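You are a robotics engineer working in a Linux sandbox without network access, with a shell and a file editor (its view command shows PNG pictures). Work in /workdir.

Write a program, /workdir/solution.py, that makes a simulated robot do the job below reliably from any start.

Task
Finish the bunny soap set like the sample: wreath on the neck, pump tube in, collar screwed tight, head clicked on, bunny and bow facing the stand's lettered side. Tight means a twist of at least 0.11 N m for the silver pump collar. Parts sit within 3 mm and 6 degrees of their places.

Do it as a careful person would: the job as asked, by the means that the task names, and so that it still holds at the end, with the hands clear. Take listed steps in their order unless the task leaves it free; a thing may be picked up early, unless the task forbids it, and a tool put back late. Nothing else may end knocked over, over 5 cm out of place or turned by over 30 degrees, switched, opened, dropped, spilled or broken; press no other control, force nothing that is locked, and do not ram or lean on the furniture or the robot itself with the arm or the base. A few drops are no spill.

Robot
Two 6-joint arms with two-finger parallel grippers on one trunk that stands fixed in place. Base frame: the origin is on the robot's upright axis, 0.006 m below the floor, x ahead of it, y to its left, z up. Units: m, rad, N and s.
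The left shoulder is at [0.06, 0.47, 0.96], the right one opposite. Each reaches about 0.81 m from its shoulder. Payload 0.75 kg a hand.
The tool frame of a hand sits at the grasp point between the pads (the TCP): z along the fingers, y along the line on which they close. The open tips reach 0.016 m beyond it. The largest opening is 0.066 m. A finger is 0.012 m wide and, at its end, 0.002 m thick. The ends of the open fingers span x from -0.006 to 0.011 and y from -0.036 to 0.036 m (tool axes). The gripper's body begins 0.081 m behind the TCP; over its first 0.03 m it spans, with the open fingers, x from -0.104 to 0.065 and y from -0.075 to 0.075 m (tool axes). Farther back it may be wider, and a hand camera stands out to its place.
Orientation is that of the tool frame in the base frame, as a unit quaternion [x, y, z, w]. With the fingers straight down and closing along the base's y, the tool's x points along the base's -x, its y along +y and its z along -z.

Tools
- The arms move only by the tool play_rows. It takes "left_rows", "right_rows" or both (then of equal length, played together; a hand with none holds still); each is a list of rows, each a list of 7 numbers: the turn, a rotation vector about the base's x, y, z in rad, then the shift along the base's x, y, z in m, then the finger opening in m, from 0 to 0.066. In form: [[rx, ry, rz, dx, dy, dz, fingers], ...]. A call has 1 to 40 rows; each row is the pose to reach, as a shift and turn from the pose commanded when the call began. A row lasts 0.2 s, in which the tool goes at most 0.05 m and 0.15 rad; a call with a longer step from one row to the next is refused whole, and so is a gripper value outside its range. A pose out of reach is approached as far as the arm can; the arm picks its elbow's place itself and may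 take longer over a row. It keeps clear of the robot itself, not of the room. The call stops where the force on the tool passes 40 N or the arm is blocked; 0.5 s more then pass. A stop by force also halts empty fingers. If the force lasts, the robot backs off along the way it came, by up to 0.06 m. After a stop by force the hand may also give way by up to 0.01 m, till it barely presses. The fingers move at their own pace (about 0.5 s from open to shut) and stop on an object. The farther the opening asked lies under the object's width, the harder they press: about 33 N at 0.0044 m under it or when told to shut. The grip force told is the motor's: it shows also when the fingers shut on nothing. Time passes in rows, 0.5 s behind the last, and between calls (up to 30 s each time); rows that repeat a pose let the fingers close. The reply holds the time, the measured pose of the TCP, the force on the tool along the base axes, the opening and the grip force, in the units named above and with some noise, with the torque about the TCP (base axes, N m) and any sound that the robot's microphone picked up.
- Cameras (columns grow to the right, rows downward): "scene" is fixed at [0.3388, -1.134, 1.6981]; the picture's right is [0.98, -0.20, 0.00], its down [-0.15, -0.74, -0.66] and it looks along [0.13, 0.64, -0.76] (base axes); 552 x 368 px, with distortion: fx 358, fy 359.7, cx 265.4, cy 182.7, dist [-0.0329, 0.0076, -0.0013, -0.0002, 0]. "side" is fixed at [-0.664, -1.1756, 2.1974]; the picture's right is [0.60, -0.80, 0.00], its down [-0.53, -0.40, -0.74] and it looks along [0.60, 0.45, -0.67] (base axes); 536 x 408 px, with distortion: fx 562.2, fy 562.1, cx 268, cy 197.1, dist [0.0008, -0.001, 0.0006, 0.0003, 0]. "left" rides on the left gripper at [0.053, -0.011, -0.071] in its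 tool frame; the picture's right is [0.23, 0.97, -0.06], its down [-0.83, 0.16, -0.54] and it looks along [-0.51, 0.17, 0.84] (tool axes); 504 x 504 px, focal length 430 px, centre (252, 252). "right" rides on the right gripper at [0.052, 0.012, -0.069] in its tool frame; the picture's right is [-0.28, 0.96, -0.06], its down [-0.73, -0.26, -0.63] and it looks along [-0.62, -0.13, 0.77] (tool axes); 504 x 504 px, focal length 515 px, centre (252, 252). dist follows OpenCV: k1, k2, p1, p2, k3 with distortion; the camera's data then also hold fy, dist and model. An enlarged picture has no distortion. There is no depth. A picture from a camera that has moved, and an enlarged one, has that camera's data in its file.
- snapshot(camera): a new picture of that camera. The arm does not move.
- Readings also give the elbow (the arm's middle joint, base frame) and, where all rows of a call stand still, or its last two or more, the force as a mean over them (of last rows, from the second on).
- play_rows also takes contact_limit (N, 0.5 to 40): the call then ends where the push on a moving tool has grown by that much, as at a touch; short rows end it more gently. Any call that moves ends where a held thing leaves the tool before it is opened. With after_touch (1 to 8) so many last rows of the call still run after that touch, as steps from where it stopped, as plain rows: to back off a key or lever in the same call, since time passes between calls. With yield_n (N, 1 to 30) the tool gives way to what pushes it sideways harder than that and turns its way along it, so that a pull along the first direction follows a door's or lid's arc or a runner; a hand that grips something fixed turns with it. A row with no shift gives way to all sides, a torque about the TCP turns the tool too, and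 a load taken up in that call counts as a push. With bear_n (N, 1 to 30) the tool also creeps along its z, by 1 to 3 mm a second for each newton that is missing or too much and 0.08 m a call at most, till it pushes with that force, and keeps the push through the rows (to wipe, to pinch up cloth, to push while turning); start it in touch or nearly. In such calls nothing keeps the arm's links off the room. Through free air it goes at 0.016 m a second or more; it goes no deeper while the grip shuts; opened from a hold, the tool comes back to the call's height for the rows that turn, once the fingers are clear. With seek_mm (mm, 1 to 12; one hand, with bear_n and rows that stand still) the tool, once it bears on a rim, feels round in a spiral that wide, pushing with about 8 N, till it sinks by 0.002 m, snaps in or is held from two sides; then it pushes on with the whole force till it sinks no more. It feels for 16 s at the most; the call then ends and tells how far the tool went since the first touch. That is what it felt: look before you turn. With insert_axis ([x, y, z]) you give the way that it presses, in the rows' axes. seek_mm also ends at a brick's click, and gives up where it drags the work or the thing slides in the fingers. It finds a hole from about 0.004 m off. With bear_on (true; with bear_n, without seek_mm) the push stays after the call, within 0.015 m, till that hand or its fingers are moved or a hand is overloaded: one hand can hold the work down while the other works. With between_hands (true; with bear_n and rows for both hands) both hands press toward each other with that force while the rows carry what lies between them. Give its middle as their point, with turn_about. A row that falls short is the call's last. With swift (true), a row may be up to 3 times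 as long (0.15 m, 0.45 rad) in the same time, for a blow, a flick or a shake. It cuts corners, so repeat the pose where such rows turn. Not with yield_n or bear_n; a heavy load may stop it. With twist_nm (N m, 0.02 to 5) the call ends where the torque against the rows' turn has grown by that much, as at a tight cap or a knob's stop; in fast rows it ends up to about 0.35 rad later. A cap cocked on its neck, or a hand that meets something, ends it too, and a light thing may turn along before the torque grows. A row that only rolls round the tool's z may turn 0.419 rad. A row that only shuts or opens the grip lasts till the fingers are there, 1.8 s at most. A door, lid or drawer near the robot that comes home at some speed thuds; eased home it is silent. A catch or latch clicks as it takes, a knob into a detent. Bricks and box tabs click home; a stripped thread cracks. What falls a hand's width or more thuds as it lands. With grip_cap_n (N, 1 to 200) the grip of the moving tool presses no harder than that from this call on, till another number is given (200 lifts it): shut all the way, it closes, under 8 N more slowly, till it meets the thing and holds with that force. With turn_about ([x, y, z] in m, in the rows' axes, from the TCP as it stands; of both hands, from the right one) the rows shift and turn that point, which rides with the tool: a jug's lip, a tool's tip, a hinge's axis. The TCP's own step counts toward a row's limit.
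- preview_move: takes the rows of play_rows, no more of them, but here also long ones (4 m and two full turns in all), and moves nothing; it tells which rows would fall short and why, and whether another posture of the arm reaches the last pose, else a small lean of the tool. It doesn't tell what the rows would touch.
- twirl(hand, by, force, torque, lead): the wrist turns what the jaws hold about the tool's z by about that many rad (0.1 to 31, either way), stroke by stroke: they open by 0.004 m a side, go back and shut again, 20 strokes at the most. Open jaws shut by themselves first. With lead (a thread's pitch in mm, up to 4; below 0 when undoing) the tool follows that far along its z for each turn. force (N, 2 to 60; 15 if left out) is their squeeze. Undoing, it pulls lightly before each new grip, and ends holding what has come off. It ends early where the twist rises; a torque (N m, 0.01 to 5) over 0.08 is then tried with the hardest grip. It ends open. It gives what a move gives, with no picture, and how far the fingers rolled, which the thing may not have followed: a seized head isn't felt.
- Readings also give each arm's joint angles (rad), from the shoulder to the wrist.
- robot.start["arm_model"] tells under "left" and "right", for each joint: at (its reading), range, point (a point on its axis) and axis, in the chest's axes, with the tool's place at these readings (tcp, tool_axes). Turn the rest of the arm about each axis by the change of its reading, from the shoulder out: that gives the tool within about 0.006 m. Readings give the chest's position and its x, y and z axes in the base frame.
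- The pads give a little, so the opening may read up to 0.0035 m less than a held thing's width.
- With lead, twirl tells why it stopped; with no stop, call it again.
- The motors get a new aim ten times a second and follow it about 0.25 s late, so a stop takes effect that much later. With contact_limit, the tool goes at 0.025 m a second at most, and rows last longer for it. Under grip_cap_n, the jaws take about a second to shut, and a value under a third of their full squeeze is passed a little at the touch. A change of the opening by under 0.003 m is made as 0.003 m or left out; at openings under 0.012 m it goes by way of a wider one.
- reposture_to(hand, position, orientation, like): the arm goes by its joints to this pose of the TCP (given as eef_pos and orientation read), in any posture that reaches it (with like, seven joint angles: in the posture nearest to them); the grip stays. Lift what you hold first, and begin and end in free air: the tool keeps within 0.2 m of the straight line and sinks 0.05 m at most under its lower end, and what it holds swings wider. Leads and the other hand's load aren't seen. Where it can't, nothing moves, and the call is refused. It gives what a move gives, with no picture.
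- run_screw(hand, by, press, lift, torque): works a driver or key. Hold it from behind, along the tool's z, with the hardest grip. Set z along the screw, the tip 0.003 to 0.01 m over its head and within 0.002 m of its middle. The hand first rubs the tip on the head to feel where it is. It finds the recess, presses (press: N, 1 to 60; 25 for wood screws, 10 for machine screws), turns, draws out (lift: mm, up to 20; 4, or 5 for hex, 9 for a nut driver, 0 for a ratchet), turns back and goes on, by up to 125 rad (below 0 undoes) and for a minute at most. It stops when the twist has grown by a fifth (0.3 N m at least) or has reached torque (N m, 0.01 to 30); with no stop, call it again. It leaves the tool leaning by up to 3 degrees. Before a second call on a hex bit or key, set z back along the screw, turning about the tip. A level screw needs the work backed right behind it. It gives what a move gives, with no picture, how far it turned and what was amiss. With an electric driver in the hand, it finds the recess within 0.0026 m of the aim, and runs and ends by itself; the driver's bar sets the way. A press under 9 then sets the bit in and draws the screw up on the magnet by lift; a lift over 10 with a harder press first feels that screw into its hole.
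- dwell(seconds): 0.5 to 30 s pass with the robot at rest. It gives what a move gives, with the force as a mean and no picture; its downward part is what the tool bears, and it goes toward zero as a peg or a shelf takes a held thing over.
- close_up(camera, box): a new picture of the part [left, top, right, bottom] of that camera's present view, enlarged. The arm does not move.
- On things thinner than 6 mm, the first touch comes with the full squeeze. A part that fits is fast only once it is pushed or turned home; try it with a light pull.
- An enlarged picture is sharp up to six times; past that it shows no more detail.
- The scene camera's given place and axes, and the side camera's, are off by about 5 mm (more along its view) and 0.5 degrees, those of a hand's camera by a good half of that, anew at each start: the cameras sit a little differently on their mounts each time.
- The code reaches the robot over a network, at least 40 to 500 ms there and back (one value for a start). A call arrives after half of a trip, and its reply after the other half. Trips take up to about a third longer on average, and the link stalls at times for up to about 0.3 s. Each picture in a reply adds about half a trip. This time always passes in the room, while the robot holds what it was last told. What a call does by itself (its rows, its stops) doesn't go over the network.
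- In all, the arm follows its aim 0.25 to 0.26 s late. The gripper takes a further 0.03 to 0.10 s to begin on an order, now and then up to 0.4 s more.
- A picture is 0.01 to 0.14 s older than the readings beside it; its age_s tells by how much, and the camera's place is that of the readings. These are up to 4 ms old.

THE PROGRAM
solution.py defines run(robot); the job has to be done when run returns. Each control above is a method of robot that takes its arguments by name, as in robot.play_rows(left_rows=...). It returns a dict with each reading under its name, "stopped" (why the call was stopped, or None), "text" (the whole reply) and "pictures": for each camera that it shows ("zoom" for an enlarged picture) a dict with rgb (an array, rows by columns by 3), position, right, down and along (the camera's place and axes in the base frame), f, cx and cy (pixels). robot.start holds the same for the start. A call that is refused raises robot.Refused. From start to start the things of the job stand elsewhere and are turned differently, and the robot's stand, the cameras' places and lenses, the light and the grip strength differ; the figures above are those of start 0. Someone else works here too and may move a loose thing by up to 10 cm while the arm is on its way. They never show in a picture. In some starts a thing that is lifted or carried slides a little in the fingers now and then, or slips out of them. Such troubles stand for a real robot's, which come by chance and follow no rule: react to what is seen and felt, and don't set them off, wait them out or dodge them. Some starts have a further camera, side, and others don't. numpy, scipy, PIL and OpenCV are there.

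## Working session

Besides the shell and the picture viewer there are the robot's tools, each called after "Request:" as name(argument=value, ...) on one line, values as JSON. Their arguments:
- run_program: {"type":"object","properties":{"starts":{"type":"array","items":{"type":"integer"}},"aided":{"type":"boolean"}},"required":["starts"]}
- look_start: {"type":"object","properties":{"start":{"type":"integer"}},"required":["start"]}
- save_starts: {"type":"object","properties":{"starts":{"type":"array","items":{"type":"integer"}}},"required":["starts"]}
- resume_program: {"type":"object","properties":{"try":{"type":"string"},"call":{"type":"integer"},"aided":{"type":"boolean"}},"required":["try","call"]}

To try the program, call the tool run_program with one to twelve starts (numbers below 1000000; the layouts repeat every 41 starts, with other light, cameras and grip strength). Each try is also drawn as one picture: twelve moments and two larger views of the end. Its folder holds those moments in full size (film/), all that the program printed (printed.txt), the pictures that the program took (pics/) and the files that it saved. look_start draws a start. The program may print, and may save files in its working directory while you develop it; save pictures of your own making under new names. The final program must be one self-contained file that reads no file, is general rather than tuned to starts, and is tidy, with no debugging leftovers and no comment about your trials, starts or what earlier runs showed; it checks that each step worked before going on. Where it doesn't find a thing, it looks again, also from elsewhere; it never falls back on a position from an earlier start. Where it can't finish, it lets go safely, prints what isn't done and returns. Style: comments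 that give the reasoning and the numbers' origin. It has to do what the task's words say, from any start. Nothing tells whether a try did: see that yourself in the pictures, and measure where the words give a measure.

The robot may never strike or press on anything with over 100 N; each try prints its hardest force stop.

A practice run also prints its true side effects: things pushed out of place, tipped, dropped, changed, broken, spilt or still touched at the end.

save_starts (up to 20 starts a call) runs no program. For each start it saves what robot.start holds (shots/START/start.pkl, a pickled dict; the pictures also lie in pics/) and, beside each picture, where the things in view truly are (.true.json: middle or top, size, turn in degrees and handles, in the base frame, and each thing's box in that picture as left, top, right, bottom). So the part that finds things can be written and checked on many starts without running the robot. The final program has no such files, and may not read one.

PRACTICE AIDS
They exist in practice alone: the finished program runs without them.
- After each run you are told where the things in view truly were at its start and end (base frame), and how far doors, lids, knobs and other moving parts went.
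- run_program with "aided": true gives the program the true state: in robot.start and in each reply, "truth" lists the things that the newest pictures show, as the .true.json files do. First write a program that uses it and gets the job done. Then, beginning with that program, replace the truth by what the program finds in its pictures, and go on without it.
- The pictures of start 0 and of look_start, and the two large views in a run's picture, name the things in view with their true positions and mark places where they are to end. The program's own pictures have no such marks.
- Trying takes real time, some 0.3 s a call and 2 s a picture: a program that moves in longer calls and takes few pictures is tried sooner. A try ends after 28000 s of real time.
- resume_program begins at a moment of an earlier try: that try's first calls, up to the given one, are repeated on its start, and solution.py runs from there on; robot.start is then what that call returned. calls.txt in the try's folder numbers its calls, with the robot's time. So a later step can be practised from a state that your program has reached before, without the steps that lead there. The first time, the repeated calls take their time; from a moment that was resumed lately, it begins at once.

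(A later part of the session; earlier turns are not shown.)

Request:
run_program(starts=[125,126,128,129,131,133], aided=true)

```text
start 125: the program ran to its end; ended at 1780 s after 937 calls; force stops 0; side effects: none; picture: runs/035_start125/film.png
truly, at the start (base frame, m): marble soap stand middle [0.43, 0.099, 0.767], turned 177.0 degrees; small bunny bottle middle [0.276, 0.285, 0.824], turned -85.0 degrees; paper rose wreath middle [0.31, 0.168, 0.764], turned -133.0 degrees; white pump tube middle [0.388, 0.273, 0.844], turned 82.0 degrees; purple satin bow middle [0.297, -0.001, 0.765], turned 52.0 degrees; oval guest soap middle [0.313, -0.07, 0.769], turned 108.0 degrees; silver pump collar middle [0.333, -0.173, 0.767], turned -158.0 degrees; silver pump head middle [0.325, 0.051, 0.768], turned -77.0 degrees; sample soap set middle [0.422, -0.071, 0.863], turned -87.0 degrees; tall pump holder middle [0.388, 0.273, 0.821], turned -73.0 degrees; flat paintbrush middle [0.58, -0.013, 0.763], turned -12.0 degrees; scalloped paper plate middle [0.571, 0.294, 0.807], turned -62.0 degrees; wrapped napkin pack middle [0.596, 0.306, 0.804], turned -61.0 degrees
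truly, at the end (base frame, m): marble soap stand middle [0.43, 0.099, 0.767], turned 177.0 degrees; small bunny bottle middle [0.463, 0.098, 0.834], turned 179.0 degrees; paper rose wreath middle [0.462, 0.098, 0.882], turned 179.0 degrees; white pump tube middle [0.463, 0.098, 0.859], turned 29.0 degrees; purple satin bow middle [0.464, 0.101, 0.911], turned 175.0 degrees; oval guest soap middle [0.395, 0.1, 0.778], turned -3.0 degrees; silver pump collar middle [0.463, 0.098, 0.896], turned 75.0 degrees; silver pump head middle [0.448, 0.097, 0.936], turned -174.0 degrees; tall pump holder middle [0.388, 0.273, 0.821], turned -74.0 degrees; sample soap set middle [0.422, -0.071, 0.863], turned -87.0 degrees; scalloped paper plate middle [0.571, 0.294, 0.807], turned -62.0 degrees; wrapped napkin pack middle [0.596, 0.306, 0.804], turned -61.0 degrees; gel pen cap middle [0.639, 0.262, 0.763], turned 97.0 degrees; flat paintbrush middle [0.58, -0.013, 0.763], turned -12.0 degrees; marble paperweight middle [0.623, 0.342, 0.782], turned -86.0 degrees; sealed sequin box middle [0.478, 0.454, 0.774], turned -54.0 degrees
all parts in their places: out of place: head
all parts in their places: out of place: head
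all parts in their places: out of place: head
all parts in their places: out of place: head
all parts in their places: out of place: head
Not done: all parts in their places

start 126: the program ran to its end; ended at 811 s after 548 calls; force stops 0; side effects: none; picture: runs/035_start126/film.png
truly, at the start (base frame, m): marble soap stand middle [0.428, 0.046, 0.77], turned 160.0 degrees; small bunny bottle middle [0.494, 0.203, 0.821], turned -44.0 degrees; paper rose wreath middle [0.327, -0.046, 0.768], turned 179.0 degrees; white pump tube middle [0.372, 0.276, 0.839], turned -128.0 degrees; purple satin bow middle [0.323, 0.037, 0.769], turned 113.0 degrees; oval guest soap middle [0.407, 0.155, 0.772], turned 71.0 degrees; silver pump collar middle [0.484, 0.142, 0.77], turned -121.0 degrees; silver pump head middle [0.314, 0.158, 0.771], turned -130.0 degrees; sample soap set middle [0.436, -0.108, 0.856], turned -96.0 degrees; tall pump holder middle [0.372, 0.276, 0.819], turned -90.0 degrees; flat paintbrush middle [0.601, -0.102, 0.767], turned -12.0 degrees; soap dispenser bottle middle [0.715, -0.313, 0.805], turned -73.0 degrees; scalloped paper plate middle [0.635, 0.202, 0.812], turned -72.0 degrees; sealed sequin box middle [0.524, 0.416, 0.778], turned -40.0 degrees; wrapped napkin pack middle [0.662, 0.21, 0.809], turned -71.0 degrees; black plastic tray middle [0.524, 0.416, 0.769], turned -40.0 degrees
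truly, at the end (base frame, m): marble soap stand middle [0.428, 0.046, 0.77], turned 160.0 degrees; small bunny bottle middle [0.306, 0.097, 0.821], turned 34.0 degrees; paper rose wreath middle [0.306, 0.096, 0.864], turned 177.0 degrees; white pump tube middle [0.305, 0.097, 0.844], turned 85.0 degrees; purple satin bow middle [0.307, 0.095, 0.889], turned -138.0 degrees; oval guest soap middle [0.407, 0.155, 0.772], turned 71.0 degrees; silver pump collar middle [0.306, 0.097, 0.877], turned -36.0 degrees; silver pump head middle [0.314, 0.158, 0.771], turned -130.0 degrees; tall pump holder middle [0.372, 0.276, 0.819], turned -90.0 degrees; sample soap set middle [0.436, -0.108, 0.856], turned -96.0 degrees; sealed sequin box middle [0.524, 0.416, 0.778], turned -40.0 degrees; black plastic tray middle [0.524, 0.416, 0.769], turned -40.0 degrees; scalloped paper plate middle [0.635, 0.202, 0.812], turned -72.0 degrees; glue dish middle [0.662, -0.462, 0.773], turned 14.0 degrees
bow on: stopped in row 5 (right hand): the held thing left the tool; the commanded pose is now the measured one
bow on: the bow sits 4.2 mm and 3 degrees off
bow on: the fingers did not get round the bow
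bow on: the fingers did not get round the bow
bow on: the fingers did not get round the bow
Not done: bow on, head on, head clicked, soap on the stand, bottle on the stand, all parts in their places

start 128: the program ran to its end; ended at 1541 s after 1045 calls; force stops 0; side effects: none; picture: runs/035_start128/film.png
truly, at the start (base frame, m): marble soap stand middle [0.486, -0.007, 0.777], turned -113.0 degrees; small bunny bottle middle [0.447, 0.151, 0.837], turned -74.0 degrees; paper rose wreath middle [0.375, -0.051, 0.775], turned -85.0 degrees; white pump tube middle [0.408, 0.25, 0.857], turned 108.0 degrees; purple satin bow middle [0.396, 0.058, 0.776], turned 104.0 degrees; oval guest soap middle [0.517, 0.126, 0.779], turned -102.0 degrees; silver pump collar middle [0.337, 0.073, 0.777], turned 73.0 degrees; silver pump head middle [0.33, -0.218, 0.778], turned 134.0 degrees; sample soap set middle [0.445, -0.19, 0.877], turned -97.0 degrees; tall pump holder middle [0.408, 0.25, 0.833], turned -100.0 degrees; glitter jar lid middle [0.509, 0.466, 0.893], turned -49.0 degrees; sealed sequin box middle [0.547, 0.341, 0.783], turned -79.0 degrees; black plastic tray middle [0.547, 0.341, 0.774], turned -79.0 degrees; glitter jar middle [0.509, 0.466, 0.833], turned -49.0 degrees; flat paintbrush middle [0.586, -0.278, 0.772], turned -45.0 degrees; paint bottle cap middle [0.685, 0.433, 1.002], turned -27.0 degrees
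truly, at the end (base frame, m): marble soap stand middle [0.486, -0.006, 0.777], turned -113.0 degrees; small bunny bottle middle [0.499, 0.026, 0.846], turned -110.0 degrees; paper rose wreath middle [0.499, 0.027, 0.896], turned -23.0 degrees; white pump tube middle [0.499, 0.027, 0.873], turned 53.0 degrees; purple satin bow middle [0.496, 0.028, 0.927], turned -111.0 degrees; oval guest soap middle [0.472, -0.039, 0.789], turned -113.0 degrees; silver pump collar middle [0.499, 0.026, 0.911], turned -57.0 degrees; silver pump head middle [0.495, 0.012, 0.952], turned -105.0 degrees; tall pump holder middle [0.408, 0.25, 0.833], turned -100.0 degrees; scalloped paper plate middle [0.666, 0.098, 0.817], turned -72.0 degrees; sample soap set middle [0.445, -0.19, 0.877], turned -97.0 degrees; wrapped napkin pack middle [0.694, 0.106, 0.815], turned -71.0 degrees; sealed sequin box middle [0.547, 0.341, 0.783], turned -79.0 degrees; black plastic tray middle [0.547, 0.341, 0.774], turned -79.0 degrees; gel pen cap middle [0.722, 0.05, 0.774], turned 87.0 degrees; glitter jar lid middle [0.509, 0.466, 0.893], turned -49.0 degrees
truly, parts that move: white craft case lid turns from 0 (shut) to 105 (open) degrees: -0 at the start, -0 to -0 on the way, -0 at the end
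bow on: the bow sits 0.6 mm and 6 degrees off
all parts in their places: out of place: head, bottle
The soap set is finished.

start 129: the program ran to its end; ended at 1411 s after 960 calls; force stops 4, the hardest at 51 N; side effects: set wreath on the floor; set pump on the floor; set collar on the floor; set bow on the floor; set head on the floor; set bottle broken; picture: runs/035_start129/film.png
truly, at the start (base frame, m): marble soap stand middle [0.5, 0.062, 0.769], turned -80.0 degrees; small bunny bottle middle [0.405, 0.314, 0.824], turned -57.0 degrees; paper rose wreath middle [0.376, 0.058, 0.767], turned 175.0 degrees; white pump tube middle [0.477, 0.224, 0.843], turned -69.0 degrees; purple satin bow middle [0.369, 0.141, 0.768], turned 0.0 degrees; oval guest soap middle [0.383, -0.02, 0.771], turned 59.0 degrees; silver pump collar middle [0.416, -0.202, 0.769], turned -165.0 degrees; silver pump head middle [0.357, -0.115, 0.77], turned -133.0 degrees; sample soap set middle [0.496, -0.154, 0.862], turned -89.0 degrees; tall pump holder middle [0.477, 0.224, 0.821], turned -99.0 degrees
truly, at the end (base frame, m): marble soap stand middle [0.5, 0.062, 0.769], turned -80.0 degrees; small bunny bottle middle [8.401, -2.831, -59.959], turned 74.0 degrees; paper rose wreath middle [0.016, 0.474, 0.007], turned -102.0 degrees; white pump tube middle [-0.105, 0.579, 0.016], turned 83.0 degrees; purple satin bow middle [-0.165, 0.593, 0.015], turned 74.0 degrees; oval guest soap middle [0.383, -0.02, 0.771], turned 59.0 degrees; silver pump collar middle [-0.139, 0.59, 0.018], turned 84.0 degrees; silver pump head middle [-0.181, 0.577, 0.012], turned -98.0 degrees; sample soap set middle [0.496, -0.154, 0.862], turned -89.0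 degrees; glitter jar lid middle [0.476, 0.505, 0.871], turned -49.0 degrees; glitter jar middle [0.476, 0.505, 0.818], turned -49.0 degrees; tall pump holder middle [0.477, 0.224, 0.821], turned -99.0 degrees; paint bottle cap middle [0.626, 0.51, 0.995], turned -6.0 degrees; paint bottle middle [0.626, 0.51, 0.95], turned -6.0 degrees; sealed sequin box middle [0.587, 0.364, 0.777], turned -76.0 degrees; paint bottle cap middle [0.626, 0.51, 0.86], turned -15.0 degrees
head on: the bottle is not to be seen where it should be
head on: not found: bottle
head on: not found: bottle
head on: not found: bottle
head on: not found: bottle
head set down: stopped in row 26 (left hand): the force on the tool passed its limit at 49 N (the readings are from after the stop); the commanded pose is now the measured one
head set down: stopped in row 5 (left hand): the force on the tool passed its limit at 51 N (the readings are from after the stop); the commanded pose is now the measured one
head set down: stopped in row 6 (left hand): the force on the tool passed its limit at 51 N (the readings are from after the stop); the commanded pose is now the measured one
head set down: no way to take the head to its place
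head set down: stopped in row 32 (left hand): the held thing left the tool; the commanded pose is now the measured one
head set down: stopped in row 13 (left hand): the force on the tool passed its limit at 40 N (the readings are from after the stop); the commanded pose is now the measured one
head set down: stopped in row 13 (left hand): the held thing left the tool; the commanded pose is now the measured one
head set down: the head has slipped
head set down: no way to take the head to its place
head set down: the head has slipped
head set down: the head has slipped
head set down: the head has slipped
head set down: no way to take the head to its place
head set down: the head has slipped
head set down: the head has slipped
head set down: the head has slipped
head set down: the head has slipped
head set down: the head has slipped
head set down: the head has slipped
head set down: the head has slipped
head set down: the head has slipped
head set down: no way to take the head to its place
head set down: the head has slipped
head set down: the head has slipped
head set down: the head has slipped
head set down: the head has slipped
head set down: the head has slipped
Not done: head on, head clicked, soap on the stand, bottle on the stand, all parts in their places

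start 131: the program ran to its end; ended at 1462 s after 924 calls; force stops 0; side effects: set wreath on the floor; set pump on the floor; set collar on the floor; set bottle broken; picture: runs/035_start131/film.png
truly, at the start (base frame, m): marble soap stand middle [0.456, 0.016, 0.765], turned -101.0 degrees; small bunny bottle middle [0.481, 0.127, 0.818], turned -74.0 degrees; paper rose wreath middle [0.381, 0.193, 0.763], turned -108.0 degrees; white pump tube middle [0.443, 0.285, 0.835], turned 116.0 degrees; purple satin bow middle [0.37, -0.038, 0.764], turned 115.0 degrees; oval guest soap middle [0.369, -0.233, 0.767], turned 5.0 degrees; silver pump collar middle [0.337, 0.098, 0.765], turned -69.0 degrees; silver pump head middle [0.338, -0.154, 0.766], turned 136.0 degrees; tall pump holder middle [0.443, 0.285, 0.815], turned -87.0 degrees; sample soap set middle [0.496, -0.149, 0.854], turned -89.0 degrees; glitter jar lid middle [0.516, 0.497, 0.883], turned -137.0 degrees; sealed sequin box middle [0.561, 0.372, 0.773], turned -129.0 degrees; glitter jar middle [0.516, 0.497, 0.822], turned -137.0 degrees; black plastic tray middle [0.561, 0.372, 0.763], turned -129.0 degrees; paint bottle middle [0.663, 0.497, 0.947], turned -18.0 degrees; paint bottle cap middle [0.718, 0.495, 0.991], turned 19.0 degrees
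truly, at the end (base frame, m): marble soap stand middle [0.456, 0.016, 0.765], turned -101.0 degrees; small bunny bottle middle [8.345, -3.264, -59.958], turned 72.0 degrees; paper rose wreath middle [0.505, 0.238, 0.026], turned 142.0 degrees; white pump tube middle [0.504, 0.249, 0.011], turned -35.0 degrees; purple satin bow middle [0.115, 0.127, 0.06], turned 30.0 degrees; oval guest soap middle [0.369, -0.233, 0.767], turned 5.0 degrees; silver pump collar middle [0.473, 0.212, 0.014], turned 137.0 degrees; silver pump head middle [0.357, 0.147, 0.766], turned 30.0 degrees; tall pump holder middle [0.443, 0.285, 0.815], turned -87.0 degrees; sealed sequin box middle [0.561, 0.372, 0.773], turned -129.0 degrees; black plastic tray middle [0.561, 0.372, 0.763], turned -129.0 degrees; scalloped paper plate middle [0.678, 0.17, 0.806], turned -66.0 degrees; glitter jar lid middle [0.516, 0.497, 0.883], turned -137.0 degrees; glitter jar middle [0.516, 0.497, 0.822], turned -137.0 degrees; wrapped napkin pack middle [0.707, 0.18, 0.805], turned -65.0 degrees; sample soap set middle [0.496, -0.149, 0.854], turned -89.0 degrees
wreath on the neck: the wreath is not to be seen where it should be
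head on: the bottle is not to be seen where it should be
head on: not found: bottle
head on: not found: bottle
head on: not found: bottle
head on: not found: bottle
Not done: head on, head clicked, soap on the stand, bottle on the stand, all parts in their places

start 133: the program ran to its end; ended at 1147 s after 770 calls; force stops 0; side effects: none; picture: runs/035_start133/film.png
truly, at the start (base frame, m): marble soap stand middle [0.443, -0.016, 0.763], turned -85.0 degrees; small bunny bottle middle [0.396, 0.236, 0.816], turned -91.0 degrees; paper rose wreath middle [0.325, 0.152, 0.76], turned -143.0 degrees; white pump tube middle [0.421, 0.138, 0.834], turned -80.0 degrees; purple satin bow middle [0.304, 0.069, 0.761], turned 98.0 degrees; oval guest soap middle [0.345, 0.017, 0.765], turned -75.0 degrees; silver pump collar middle [0.323, -0.123, 0.763], turned 24.0 degrees; silver pump head middle [0.322, -0.036, 0.764], turned -167.0 degrees; sample soap set middle [0.443, -0.22, 0.853], turned -73.0 degrees; tall pump holder middle [0.421, 0.138, 0.813], turned -71.0 degrees; glitter jar lid middle [0.47, 0.469, 0.876], turned -100.0 degrees; scalloped paper plate middle [0.628, 0.139, 0.802], turned -65.0 degrees; sealed sequin box middle [0.55, 0.339, 0.77], turned -71.0 degrees; flat paintbrush middle [0.613, -0.248, 0.759], turned 30.0 degrees; black plastic tray middle [0.55, 0.339, 0.761], turned -71.0 degrees; wrapped napkin pack middle [0.66, 0.153, 0.803], turned -65.0 degrees
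truly, at the end (base frame, m): marble soap stand middle [0.443, -0.016, 0.763], turned -85.0 degrees; small bunny bottle middle [0.441, 0.017, 0.825], turned -86.0 degrees; paper rose wreath middle [0.442, 0.016, 0.87], turned 101.0 degrees; white pump tube middle [0.441, 0.017, 0.849], turned -120.0 degrees; purple satin bow middle [0.438, 0.017, 0.897], turned -83.0 degrees; oval guest soap middle [0.446, -0.047, 0.774], turned -84.0 degrees; silver pump collar middle [0.441, 0.017, 0.883], turned -39.0 degrees; silver pump head middle [0.443, 0.003, 0.92], turned -80.0 degrees; sample soap set middle [0.443, -0.22, 0.853], turned -73.0 degrees; glitter jar lid middle [0.47, 0.469, 0.876], turned -100.0 degrees; tall pump holder middle [0.421, 0.138, 0.813], turned -71.0 degrees; glitter jar middle [0.47, 0.469, 0.817], turned -100.0 degrees; paint bottle cap middle [0.635, 0.454, 0.989], turned -9.0 degrees; paint bottle middle [0.635, 0.454, 0.944], turned -9.0 degrees; sealed sequin box middle [0.55, 0.339, 0.77], turned -71.0 degrees; flat paintbrush middle [0.613, -0.248, 0.759], turned 30.0 degrees
bow on: the bow sits 1.0 mm and 6 degrees off
The soap set is finished.
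```

```bash
cd /workdir && for s in 129 131; do echo == $s; grep -n -v "fit \|step \|^[0-9]* \. " runs/035_start$s/dev.txt | awk '/CHECKPOINT bow_on/,/recover/' | cut -c1-170 | head -90; done; cat tr.py; cat yw.py
```

```text
== 129
571:307 CHECKPOINT bow_on
574:310 ! r [ 179.2 -165.6  984.2] F 2 0 -4 T -0.01 o 65.9 0 {'hand': 'right', 'position': [0.179658460655952, -0.16222029632265475, 0.996502298754836], 'orientation': [-
581:316 < view ([372.1  58.6 845.8] (bottle wreath tube collar) 1.222 0) = left
590:318 < bunny (<<run_path>.Picture object at 0x7f41dc0f4f50>) = None
593:320 < view ([373.2  59.7 846.3] (bottle wreath tube collar) 1.222 -1.309) = left
602:322 < bunny (<<run_path>.Picture object at 0x7f41dc0f6550>) = None
607:326 < view ([373.3  59.4 846.7] (bottle wreath tube collar) 1.222 1.309) = right
616:328 < bunny (<<run_path>.Picture object at 0x7f41dc0f4f50>) = None
621:332 < view ([373.3  58.6 846.9] (bottle wreath tube collar) 1.222 -2.618) = left
630:334 < bunny (<<run_path>.Picture object at 0x7f41dc0f5850>) = -1.02
634:337 < view ([373.   58.1 847. ] (bottle wreath tube collar) 1.222 2.896) = left
643:339 < bunny (<<run_path>.Picture object at 0x7f41dc0f7b50>) = 0.002407
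644:339 < choose (bow bottle None) = (left/h90/p-24/t0/c10.7 bottle)
645:339 > grasp (left bow left/h90/p-24/t0/c10.7)
658:349 trim 1.7 1 0.6 q3 1.92
665:352 < sink ([375.6 147.5 779. ]) = -0.001249
671:356 > place (left bow bottle 0)
693:365 trim 1.0 0 1.0 q3 1.57
700:368 < sink ([365.3  62.7 933.7]) = -0.000306
710:371 trim 0.3 0 0.3 q3 1.61
715:373 < sink ([365.2  62.8 911.6]) = -0.0004275
718:374 < sink ([365.2  62.8 908.6]) = -0.0003168
719:374 > release (left bottle)
730:377 < error (bow) = (1.466 9.077)
731:377 > inspect (bow)
736:381 < view ([372.6  59.2 902. ] (bottle wreath tube collar bow) 0.9599 None) = left
749:383 < error (bow) = (1.171 9.31)
752:385 < view ([373.   59.5 902.5] (bottle wreath tube collar bow) 0.9599 -1.571) = left
765:387 < error (bow) = (1.038 8.964)
770:391 < view ([373.3  59.6 902.5] (bottle wreath tube collar bow) 0.9599 1.571) = right
783:393 < error (bow) = (1.219 9.227)
784:393 < error (bow) = (1.219 9.227)
787:395 < view ([373.   58.2 846.8] (bottle wreath tube collar bow) 1.222 2.886) = right
798:397 < bunny (<<run_path>.Picture object at 0x7f41d7e15f50>) = 0.02831
799:397 > inspect (bow  0.2618)
804:401 < view ([372.7  59.  902.4] (bottle wreath tube collar bow) 0.2618 None) = left
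820:406 < view ([371.8  59.4 903.6] (bottle wreath tube collar bow) 0.2618 -1.571) = left
836:411 < view ([372.1  59.  902. ] (bottle wreath tube collar bow) 0.2618 1.571) = left
849:413 < choose (bow bottle) = (left/h270/p12/t0/c19.6 bottle)
850:413 < choose (bow bottle) = (left/h270/p12/t0/c19.6 bottle)
851:413 < choose (bow bottle) = (left/h270/p12/t0/c19.6 bottle)
852:413 < choose (bow bottle None) = (left/h270/p12/t0/c19.6 bottle)
853:413 > grasp (left bow left/h270/p12/t0/c19.6)
869:426 trim 1.0 6 0.7 q3 1.37
876:429 < sink ([372.9  59.6 911.4]) = -0.0007971
882:433 > place (left bow bottle 0)
903:441 trim 0.8 0 0.8 q3 1.31
910:444 < sink ([372.7  59.6 934.8]) = -0.0008065
923:450 trim 0.7 3 0.4 q3 1.35
928:452 < sink ([372.8  59.5 912.8]) = 0.0005583
931:453 < sink ([372.8  59.5 909.8]) = -0.0003418
932:453 > release (left bottle)
943:456 < error (bow) = (1.676 5.441)
949:461 < view ([372.7  58.7 846.4] (bottle wreath tube collar bow) 1.222 2.908) = right
960:463 < bunny (<<run_path>.Picture object at 0x7f41d7c48050>) = 0.003117
961:463 > inspect (bow  0.2618)
967:468 < view ([373.4  59.3 902.2] (bottle wreath tube collar bow) 0.2618 None) = left
982:472 < view ([372.7  59.6 901.1] (bottle wreath tube collar bow) 0.2618 -1.571) = left
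998:477 < view ([372.9  59.3 901.5] (bottle wreath tube collar bow) 0.2618 1.571) = left
1011:479 < error (bow) = (1.561 5.498)
1012:479 DONE bow on ('bottle', 0.368, 0.065, 0.761, 78.0, 0) ('bow', 0.371, 0.065, 0.892, 72.0, 0)
1013:479 CHECKPOINT head_on
1014:479 < choose (head bottle None) = (right/h195/p-24/t0/c1.7 bottle)
1015:479 > grasp (right head right/h195/p-24/t0/c1.7)
1031:492 trim 1.5 4 0.7 q3 0.97
1038:495 < sink ([ 374.  -102.8  781.5]) = -0.0004831
1044:499 > place (right head bottle 0)
1071:513 trim 1.3 6 1.1 q3 0.83
1079:517 < sink ([374.1  49.7 938.8]) = 0.002333
1095:525 < sink ([374.1  49.7 938.8]) = 0.0001894
1096:525 > release (right bottle)
1107:528 < error (head) = (0.8101 6.824)
1113:533 < view ([372.9  58.2 846.4] (bottle wreath tube collar bow head) 1.222 2.905) = left
1126:535 < bunny (<<run_path>.Picture object at 0x7f41d7b69ed0>) = -0.00228
1127:535 > inspect (head  0.2618)
1130:537 < view ([373.5  58.7 928.5] (bottle wreath tube collar bow head) 0.2618 None) = left
1145:541 < view ([373.1  58.5 929.5] (bottle wreath tube collar bow head) 0.2618 -1.571) = left
1163:548 < view ([373.   58.6 929.2] (bottle wreath tube collar bow head) 0.2618 1.571) = right
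1176:550 < choose (head bottle None) = (left/h0/p0/t0/c1.3 bottle)
1177:550 > grasp (left head left/h0/p0/t0/c1.3)
1195:565 trim 1.8 6 1.2 q3 1.05
1202:568 < sink ([373.3  61.  940.3]) = 0.0004128
1208:572 > place (left head bottle 0)
1224:579 < view ([372.9  58.6 914. ] (bottle wreath tube collar bow head) 0.9599) = right
1235:580 > recover (the bottle is not to be seen where it should be)
== 131
544:299 CHECKPOINT bow_on
547:302 ! r [ 179.6 -164.4  985.3] F 1 1 -3 T 0.0 o 65.7 0 {'hand': 'right', 'position': [0.179658460655952, -0.16222029632265475, 0.996502298754836], 'orientation': [-0.
554:308 < view ([483.9 125.1 841.7] (bottle wreath tube collar) 1.222 0) = left
563:310 < bunny (<<run_path>.Picture object at 0x7fc48d305050>) = -1.419
566:312 < view ([484.  125.4 842. ] (bottle wreath tube collar) 1.222 0.1883) = left
575:314 < bunny (<<run_path>.Picture object at 0x7fc48d305d50>) = 0.003998
576:314 < choose (bow bottle None) = (right/h90/p0/t240/c0.0 [340. -10.])
577:314 > grasp (right bow right/h90/p0/t240/c0.0)
594:328 trim 1.8 5 0.7 q3 1.22
602:332 < sink ([370.1 -40.5 778.6]) = -0.002013
608:336 > place (right bow [340. -10.] 16)
619:344 trim 1.6 0 1.6 q3 1.16
622:345 < sink ([342.  -11.4 776.7]) = 0.000623
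623:345 < sink ([342.  -11.4 776.7]) = 0.000623
624:345 > release (right None)
629:348 < choose (bow bottle None) = (left/h270/p0/t0/c10.0 bottle)
630:348 > grasp (left bow left/h270/p0/t0/c10.0)
643:358 trim 0.4 0 0.4 q3 1.06
652:362 < sink ([336.5  -9.2 778.4]) = 0.0002218
658:366 > place (left bow bottle 0)
682:373 trim 1.1 0 1.1 q3 0.81
691:377 < sink ([483.3 125.  927.9]) = -0.0008399
703:380 trim 0.4 0 0.4 q3 0.87
710:383 < sink ([483.4 125.2 906.8]) = -0.002255
711:383 < sink ([483.4 125.2 903.9]) = 0.000614
712:383 > release (left bottle)
725:386 < error (bow) = (0.6195 8.554)
726:386 > inspect (bow)
731:390 < view ([484.9 125.4 895.2] (bottle wreath tube collar bow) 0.9599 None) = left
744:392 < error (bow) = (0.9654 8.665)
747:394 < view ([484.5 124.8 894.8] (bottle wreath tube collar bow) 0.9599 -1.571) = left
760:396 < error (bow) = (0.845 8.99)
766:401 < view ([484.9 125.1 895.1] (bottle wreath tube collar bow) 0.9599 1.571) = right
779:403 < error (bow) = (0.8074 8.792)
780:403 < error (bow) = (0.8074 8.792)
785:407 < view ([484.  124.2 841. ] (bottle wreath tube collar bow) 1.222 0.1932) = left
796:409 < bunny (<<run_path>.Picture object at 0x7fc48cf7cad0>) = -0.003498
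797:409 > inspect (bow  0.2618)
800:411 < view ([484.4 125.  894.6] (bottle wreath tube collar bow) 0.2618 None) = left
816:416 < view ([484.1 125.  894.3] (bottle wreath tube collar bow) 0.2618 -1.571) = left
831:420 < view ([484.2 125.  894.8] (bottle wreath tube collar bow) 0.2618 1.571) = left
844:422 < choose (bow bottle) = (left/h90/p0/t0/c20.6 bottle)
845:422 < choose (bow bottle) = (left/h90/p0/t0/c20.6 bottle)
846:422 < choose (bow bottle) = (left/h90/p0/t0/c20.6 bottle)
847:422 < choose (bow bottle None) = (left/h90/p0/t0/c20.6 bottle)
848:422 > grasp (left bow left/h90/p0/t0/c20.6)
858:429 trim 0.8 0 0.8 q3 0.91
865:432 < sink ([487.2 124.8 902.7]) = -0.001686
871:436 > place (left bow bottle 0)
896:444 trim 1.3 0 1.3 q3 0.89
905:448 < sink ([484.9 124.1 925. ]) = -3.098e-05
922:456 trim 2.1 5 0.1 q3 0.93
927:458 < sink ([485.3 124.3 903.9]) = -0.002289
928:458 < sink ([485.3 124.3 901. ]) = 0.0005792
929:458 > release (left bottle)
942:461 < error (bow) = (0.3825 5.014)
947:465 < view ([483.4 124.6 841.1] (bottle wreath tube collar bow) 1.222 0.1856) = left
958:467 < bunny (<<run_path>.Picture object at 0x7fc48ce883d0>) = 0.00787
959:467 > inspect (bow  0.2618)
962:469 < view ([483.8 124.5 894.8] (bottle wreath tube collar bow) 0.2618 None) = left
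978:474 < view ([483.6 124.6 894.5] (bottle wreath tube collar bow) 0.2618 -1.571) = left
993:478 < view ([483.6 124.5 894.5] (bottle wreath tube collar bow) 0.2618 1.571) = left
1006:480 < error (bow) = (0.4253 5.002)
1007:480 DONE bow on ('bottle', 0.479, 0.125, 0.758, -79.0, 0) ('bow', 0.476, 0.125, 0.882, -84.0, 0)
1008:480 CHECKPOINT head_on
1009:480 < choose (head bottle None) = (right/h345/p0/t300/c0.0 [340. -50.])
1010:480 > grasp (right head right/h345/p0/t300/c0.0)
1022:489 trim 0.4 0 0.4 q3 1.78
1029:492 < sink ([ 351.4 -161.9  780.6]) = -0.0004247
1035:496 > place (right head [340. -50.] 20)
1044:502 trim 1.1 0 1.1 q3 1.40
1049:504 < sink ([340.6 -52.4 780.4]) = -0.0001081
1050:504 < sink ([340.6 -52.4 780.4]) = -0.0001081
1051:504 > release (right None)
1056:507 < choose (head bottle None) = (left/h15/p12/t0/c0.9 bottle)
1057:507 > grasp (left head left/h15/p12/t0/c0.9)
1075:522 trim 1.2 6 0.9 q3 1.08
1082:525 < sink ([340.8 -49.9 781.9]) = -0.0007007
1088:529 > place (left head bottle 0)
1119:543 trim 0.4 6 0.7 q3 1.18
1127:547 < sink ([483.8 124.4 930.4]) = 0.0004014
1128:547 < sink ([483.8 124.4 930.4]) = 0.0002827
1129:547 > release (left bottle)
1140:550 < error (head) = (1.175 7.505)
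1145:554 < view ([483.7 124.5 841. ] (bottle wreath tube collar bow head) 1.222 0.1886) = left
1158:556 < bunny (<<run_path>.Picture object at 0x7fc48cdaded0>) = 0.001329
1159:556 > inspect (head  0.2618)
1162:558 < view ([484.5 124.3 920.6] (bottle wreath tube collar bow head) 0.2618 None) = left
1178:563 < view ([484.3 124.3 920.8] (bottle wreath tube collar bow head) 0.2618 -1.571) = left
1193:567 < view ([484.2 124.3 920.6] (bottle wreath tube collar bow head) 0.2618 1.571) = left
# tr.py run from to names...: true poses whenever they change
import pickle,sys,numpy as np
d=pickle.load(open(sys.argv[1]+'/log.pkl','rb'));T={}
for k,r in enumerate([d['start']]+[l[2] for l in d['log']]):
    for t in r.get('truth') or []:
        n=t['name'].split()[-1]
        if t['name'] in('soap dispenser bottle','paint bottle') or n not in sys.argv[4:]: continue
        v=np.r_[np.array(t['centre'][:2])*1e3,t['foot_top_z'][0]*1e3,t['yaw'],t['tilt']]
        if n not in T or abs(v-T[n]).max()>1.5:
            T[n]=v
            if int(sys.argv[2])<=k<=int(sys.argv[3]): print(k,n,*v.round().astype(int),end='; ')
print()
# yw.py run: true yaws (bottle, bow, head; rel. stand when on it) at grasp/release events from the bow step on
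import pickle,sys,re
for run in sys.argv[1:]:
    log=pickle.load(open(run+'/log.pkl','rb'))['log'];on=False;T={};k=0;print(run[5:],end=' ')
    for l in open(run+'/dev.txt'):
        on|='CHECKPOINT bow_on' in l
        m=re.match(r'(\d+) (?:> (grasp) \(\w+ (\w+)|> (release)|< (bunny).*= (\S+)|> (recover))',l)
        if on and m:
            n=int(m[1])+3*bool(m[4])
            for r in log[k:n]:
                for t in r[2].get('truth') or []: T[t['name']]=t
            k=n;y=lambda a:T[a]['yaw'];w=lambda a:int((a+180)%360-180);b=y('small bunny bottle')
            if m[3]: part=m[3]
            elif m[4] and part!='soap': print(f"{n}{part[:3]}:{w(b-y('marble soap stand'))},{w(y('purple satin bow')-b)},{w(y('silver pump head')-b)}",end=' ')
            elif m[5]: print('B'+(m[6] if m[6]=='None' else str(round(float(m[6])*57.3))),end=' ')
            elif m[7]: print('R',end=' ')
    print()
```

View /workdir/runs/035_start131/film.png

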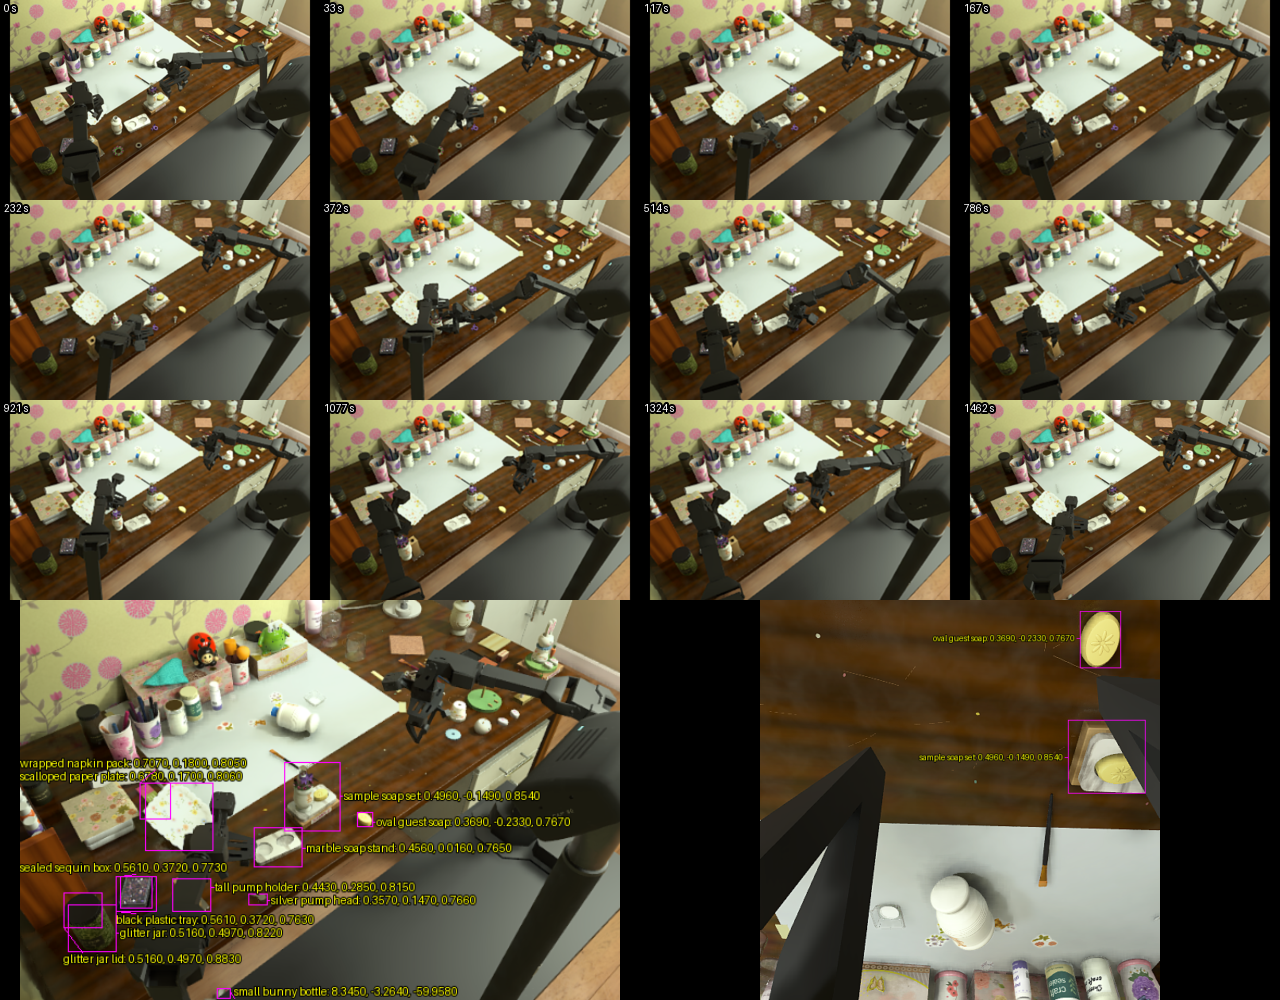

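```bash
cd /workdir; python3 yw.py runs/03[0235]_start*; python3 ev.py runs/03[0235]_start*; cat ev.py
```

```text
030_start41 
030_start42 BNone BNone B12 B0 337bow:85,-3,-107 375hea:85,-3,0 474bot:1,-3,0 R 
030_start45 B-60 B0 285bow:-38,0,-26 329hea:-38,0,0 437bot:0,-1,0 R 496bot:2,-1,-1 R 548bot:2,-1,0 R 
030_start51 B-97 B0 310bow:18,-1,-100 355hea:18,-1,2 R 471bot:1,-1,2 R 
030_start56 B-64 B1 297bow:-100,2,103 345hea:-100,2,1 451bot:0,1,0 500bot:0,2,1 R 
030_start57 BNone BNone BNone B-102 B0 319bow:-162,-21,132 361bow:-162,0,132 403hea:-162,0,0 509bot:2,-1,-1 R 
030_start60 BNone BNone B-21 B1 392bow:-58,0,104 427hea:-58,0,-1 549bot:0,0,-2 R 
032_start41 BNone BNone B110 B0 316bow:150,-31,82 360bow:150,0,82 R R R R R 423hea:150,1,-26 457hea:150,1,-129 R 
032_start84 B-83 B0 374bow:143,-1,-37 412hea:143,-1,-1 506bot:-1,0,-1 R 
032_start85 BNone BNone B-44 B0 362bow:-129,0,-161 430hea:-129,-1,-1 528bot:-1,0,-1 R 
032_start87 B-77 B0 292bow:38,1,-151 320hea:38,1,0 372hea:38,4,0 422bot:36,4,-1 451bot:38,4,-1 534bot:-1,4,-1 R 
032_start88 BNone BNone BNone B-59 B-1 384bow:159,-1,148 434hea:159,-1,0 R R R R R R R 
032_start89 B-67 B0 324bow:-5,-1,-73 372hea:-5,-1,-2 503bot:0,-1,-2 R 
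032_start90 B-74 B0 283bow:27,-46,-150 327bow:27,0,-150 356hea:27,0,14 430hea:27,0,-1 532bot:0,1,-1 R 
032_start91 B-164 B0 309bow:32,104,44 356bow:32,-1,44 389hea:32,-1,29 433hea:32,-1,-9 533bot:2,-1,-9 R 
033_start41 BNone BNone B106 B0 321bow:135,-16,97 361bow:135,1,97 413hea:135,2,0 517bot:-2,82,-1 B0 B1 R 
033_start86 B-59 B0 358bow:-38,1,-26 R 418hea:-38,1,0 545bot:-7,1,0 B-3 615bot:2,2,1 R B1 663bow:2,0,1 R 
033_start88 BNone BNone BNone B-56 B-1 373bow:157,0,150 414hea:157,1,1 551bot:-1,1,1 B-2 R 
033_start91 B-162 B0 311bow:32,104,44 352bow:32,-1,44 380hea:32,-1,28 435hea:32,-1,-1 535bot:2,0,-1 B2 R 
033_start92 B-93 B0 319bow:18,4,-100 355hea:18,4,6 478bot:0,0,6 B-3 B2 R 
033_start93 BNone BNone BNone B82 B0 374bow:106,-2,60 419hea:106,-2,-1 507bot:82,-2,-1 554bot:0,-1,-1 B0 R 
033_start94 BNone BNone BNone B-57 B1 330bow:-169,-65,-22 368bow:-169,-2,-22 409hea:-169,-2,-5 514bot:-169,-2,-4 B0 553hea:1,-2,-4 580hea:2,-2,-4 605hea:2,-2,-4 B1 R 
033_start99 B-79 B0 324bow:78,-1,-172 352hea:78,-1,-11 392hea:78,-1,-1 493bot:1,1,0 B2 R 
035_start125 B-84 B-1 326bow:144,-9,-38 B0 398bow:144,-5,-38 B-1 461hea:144,-5,7 B-1 527hea:134,-5,7 B-5 B-2 668bot:2,-4,7 B0 R B1 R B1 R B2 R B1 R R 
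035_start126 BNone BNone B-41 B0 R 393bow:-126,177,-164 B1 R 454bow:-126,-172,-164 B0 R R R R 
035_start128 B-74 B0 330bow:38,-8,-151 B1 410bow:38,-7,-151 B0 R 469bow:38,-4,-151 B0 516hea:38,-4,90 562hea:38,-3,5 B1 617hea:29,5,5 B-7 688bot:35,5,5 716bot:30,4,4 B-3 813bot:0,4,5 B0 863bow:1,-1,5 B0 R B1 1006bot:3,-1,5 R 
035_start129 BNone BNone BNone B-58 B0 377bow:158,-11,149 B2 456bow:158,-6,149 B0 528hea:158,-7,7 B0 R R R R R R 
035_start131 B-81 B0 348bow:22,-42,-145 386bow:22,-9,-145 B0 461bow:22,-5,-145 B0 507hea:22,-5,19 550hea:22,-5,7 B0 R R R R R 915hea:173,-42,-42 R 
035_start133 B-93 B0 312bow:23,-8,-105 B1 381bow:23,-5,-105 B0 R 442bow:23,1,-105 B-1 487hea:23,0,7 B0 542hea:15,3,7 B-5 B-3 723bot:-1,3,6 B-3 R 
03042|bot -0.3,1.5,0.1 y1|soa -0.5,1.6,0.1 y1|wre -0.1,2.5,-0.9|col -0.3,1.5,-0.7|bow -1.1,2.0,-0.6 y-2|hea -0.4,1.8,-1.0 y1
03045|bot -1.3,1.2,0.5 y2|soa 0.7,-1.2,0.5 y0|wre -1.0,0.3,-0.3|col -1.3,1.2,-0.8|bow 0.1,1.1,-0.6 y1|hea -0.7,1.0,-0.4 y2 t1
03051|bot 0.6,0.7,0.3 y1|soa 0.9,1.1,0.3 y0|wre -0.4,0.8,-0.5|col 0.6,0.7,-1.1|bow 0.5,2.0,-0.6 y0|hea 0.5,1.5,-0.6 y3 t1
03056|bot -0.5,-0.1,-0.7 y0|soa -0.7,-0.7,-0.7 y0|wre -1.3,0.5,-0.5|col -0.5,-0.1,-1.1|bow -1.5,0.2,-0.6 y2|hea -1.2,-0.1,-1.6 y1 t1
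03057|bot -0.4,-0.2,0.4 y2|soa -0.5,-0.7,0.4 y0|wre -1.3,0.1,-0.9|col -0.4,-0.2,-1.3|bow -0.7,-1.1,-0.6 y1|hea -1.2,-1.4,-1.2 y1
03060|bot -0.7,-0.8,-0.4 y0|soa 0.5,-1.1,-0.4 y-1|wre -0.7,-0.8,-0.6|col -0.7,-0.8,-1.0|bow -0.7,-1.4,-0.6 y0|hea -0.3,-2.3,-1.1 y-2 t2
03241|bot -10.3,-129.7,-8.4 y150|soa 35.3,-80.3,-8.4 y-40|wre -9.3,-129.5,-8.4|col -10.3,-129.7,-8.6|bow -9.8,-124.4,-8.6 y151|hea -109.2,-69.5,-150.8 y21
03284|bot 1.0,0.3,0.6 y-1|soa -0.6,-0.2,0.6 y0|wre 2.0,0.3,0.4|col 1.0,0.3,0.0|bow 0.1,0.8,0.4 y-1|hea 0.7,-0.9,-0.1 y-2 t1
03285|bot -0.4,-0.5,-0.3 y-1|soa 0.5,-1.4,-0.3 y0|wre 0.6,-0.2,-0.6|col -0.4,-0.5,-0.7|bow -0.3,-0.5,-0.6 y-1|hea -0.1,-0.8,-0.6 y-2 t1
03287|bot 0.3,0.4,-0.7 y-1|soa 0.4,-0.9,-0.7 y-1|wre 0.3,0.4,-0.7|col 0.3,0.4,-1.4|bow 0.9,-0.0,-0.6 y3|hea 0.0,-0.6,-0.8 y-2
03288|bot -5.1,-29.9,7.0 y-14|soa 0.3,0.2,0.0 y1|wre -5.1,-29.9,6.2|col -5.1,-29.9,6.4|bow -5.8,-30.4,6.4 y-13|hea -5.4,-34.5,6.8 y-14
03289|bot -1.0,0.6,0.9 y0|soa 0.4,0.4,0.9 y-1|wre -1.0,0.6,-0.4|col -1.0,0.6,-0.4|bow -0.8,1.1,-0.6 y-1|hea -0.9,0.7,-0.5 y-2 t1
03290|bot -1.1,-1.2,-0.6 y0|soa -0.4,1.0,-0.6 y0|wre -1.1,-1.2,-1.9|col -1.1,-1.2,-1.3|bow -1.5,-1.1,-1.6 y1|hea -1.9,-1.7,-2.2 y-1 t1
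03291|bot 1.1,-0.3,-0.1 y2|soa 0.8,-1.1,-0.1 y0|wre 0.1,-0.6,-0.4|col 1.1,-0.3,-0.4|bow 1.9,0.2,-0.6 y1|hea 1.0,-1.5,-0.5 y-7
03341|bot -1.2,-0.7,0.6 y-2|soa 0.9,-0.3,0.6 y0|wre -0.3,-0.5,-0.4|col -1.2,-0.7,-0.6|bow 2.9,2.5,-0.6 y80|hea -1.4,-1.4,-1.8 y-3 t4
03386|bot 0.9,-0.1,0.5 y2|soa -0.1,1.8,0.5 y0|wre 0.5,0.8,-0.3|col 0.9,-0.1,-0.8|bow 0.2,-0.1,-0.6 y2|hea 0.2,0.7,-0.4 y3 t2
03388|bot -0.9,-0.2,0.0 y-1|soa -0.5,1.3,0.0 y1|wre -0.7,0.8,-0.8|col -0.9,-0.2,-0.6|bow -0.6,-0.9,-0.6 y0|hea -0.5,-0.8,-0.2 y0 t1
03391|bot 0.1,-0.6,-0.1 y2|soa 0.8,-1.1,-0.1 y0|wre -0.8,-0.8,-0.4|col 0.1,-0.6,-0.4|bow -0.1,-0.3,-0.6 y2|hea -0.3,-0.8,-0.5 y1 t1
03392|bot -1.4,0.9,0.3 y0|soa -0.1,0.2,0.3 y0|wre -2.3,1.0,-0.5|col -1.4,0.9,-1.1|bow -1.7,0.2,-0.6 y0|hea -1.5,1.7,-0.6 y6 t1
03393|bot -1.4,0.9,0.5 y0|soa -1.1,0.3,0.5 y1|wre -1.4,0.9,-0.3|col -1.4,0.9,-0.5|bow -1.8,0.2,-0.6 y-1|hea -1.2,0.2,-0.9 y-1 t1
03394|bot 0.1,-1.1,0.5 y2|soa -0.3,0.1,0.5 y0|wre -1.2,-0.5,-1.3|col 0.1,-1.1,-0.5|bow -0.1,-0.1,-1.6 y0|hea 0.2,-1.1,-0.9 y-1
03399|bot 0.9,-0.8,-0.2 y1|soa -0.9,-0.5,-0.2 y1|wre 1.8,-1.2,-1.0|col 0.9,-0.8,-1.2|bow 1.6,-0.9,-1.6 y2|hea 1.0,-0.5,-1.8 y1 t1
035125|bot 1.0,-0.7,0.6 y2|soa 0.4,0.8,0.6 y0|wre 2.0,-0.7,0.4|col 1.0,-0.7,0.0|bow 0.2,-0.2,0.4 y-2|hea 0.6,1.1,-0.1 y9 t1
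035128|bot 0.7,-0.5,-0.7 y3|soa 0.0,0.0,-0.7 y0|wre -0.3,-0.9,-0.7|col 0.7,-0.5,-1.4|bow -0.0,-0.4,-0.6 y2|hea -0.8,1.3,-0.8 y8 t1
035133|bot -1.4,0.9,0.3 y-1|soa -1.1,0.3,0.3 y1|wre -0.3,1.8,-0.5|col -1.4,0.9,-1.1|bow -1.6,1.2,-0.6 y2|hea -1.5,1.7,-0.6 y5 t2
# ev.py runs...: true final errors (aided runs); bottle, soap against the stand; the rest against the stand too
import pickle,sys,numpy as np
w=lambda a,p=360:(a+p/2)%p-p/2
for run in sys.argv[1:]:
    try: d=pickle.load(open(run+'/log.pkl','rb'));T={}
    except Exception: continue
    for r in [d['start']]+[l[2] for l in d['log']]:
        for t in r.get('truth') or []:
            if t['name'] not in('soap dispenser bottle','paint bottle'): T[t['name'].split()[-1]]=t
    S=T['stand'];s=S['size'][0]/.1403;a=np.radians(S['yaw']);R=np.array([[np.cos(a),np.sin(a)],[-np.sin(a),np.cos(a)]]);o=[]
    for n,(x,y,z) in dict(bottle=(-32.7,0,9),soap=(33.3,0,9),wreath=(-32.7,0,114),collar=(-32.7,0,124.9),bow=(-32.7,-3.4,140.9),head=(-17.95,0,161.5)).items():
        t=T[n];e=R@(np.array(t['centre'][:2])-S['centre'][:2])*1e3-np.array([x,y])*s;dz=(t['foot_top_z'][0]-S['foot_top_z'][0])*1e3-z*s
        o.append(f"{n[:3]} {e[0]:.1f},{e[1]:.1f},{dz:.1f}"+(f" y{w(t['yaw']-S['yaw'],180 if n=='soap' else 360):.0f}" if n not in('wreath','collar') else '')+(f" t{t['tilt']:.0f}" if t['tilt'] else ''))
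    if abs(float(o[0].split()[1].split(',')[0]))<20: print(run[5:8]+run[14:],*o,sep='|')
```

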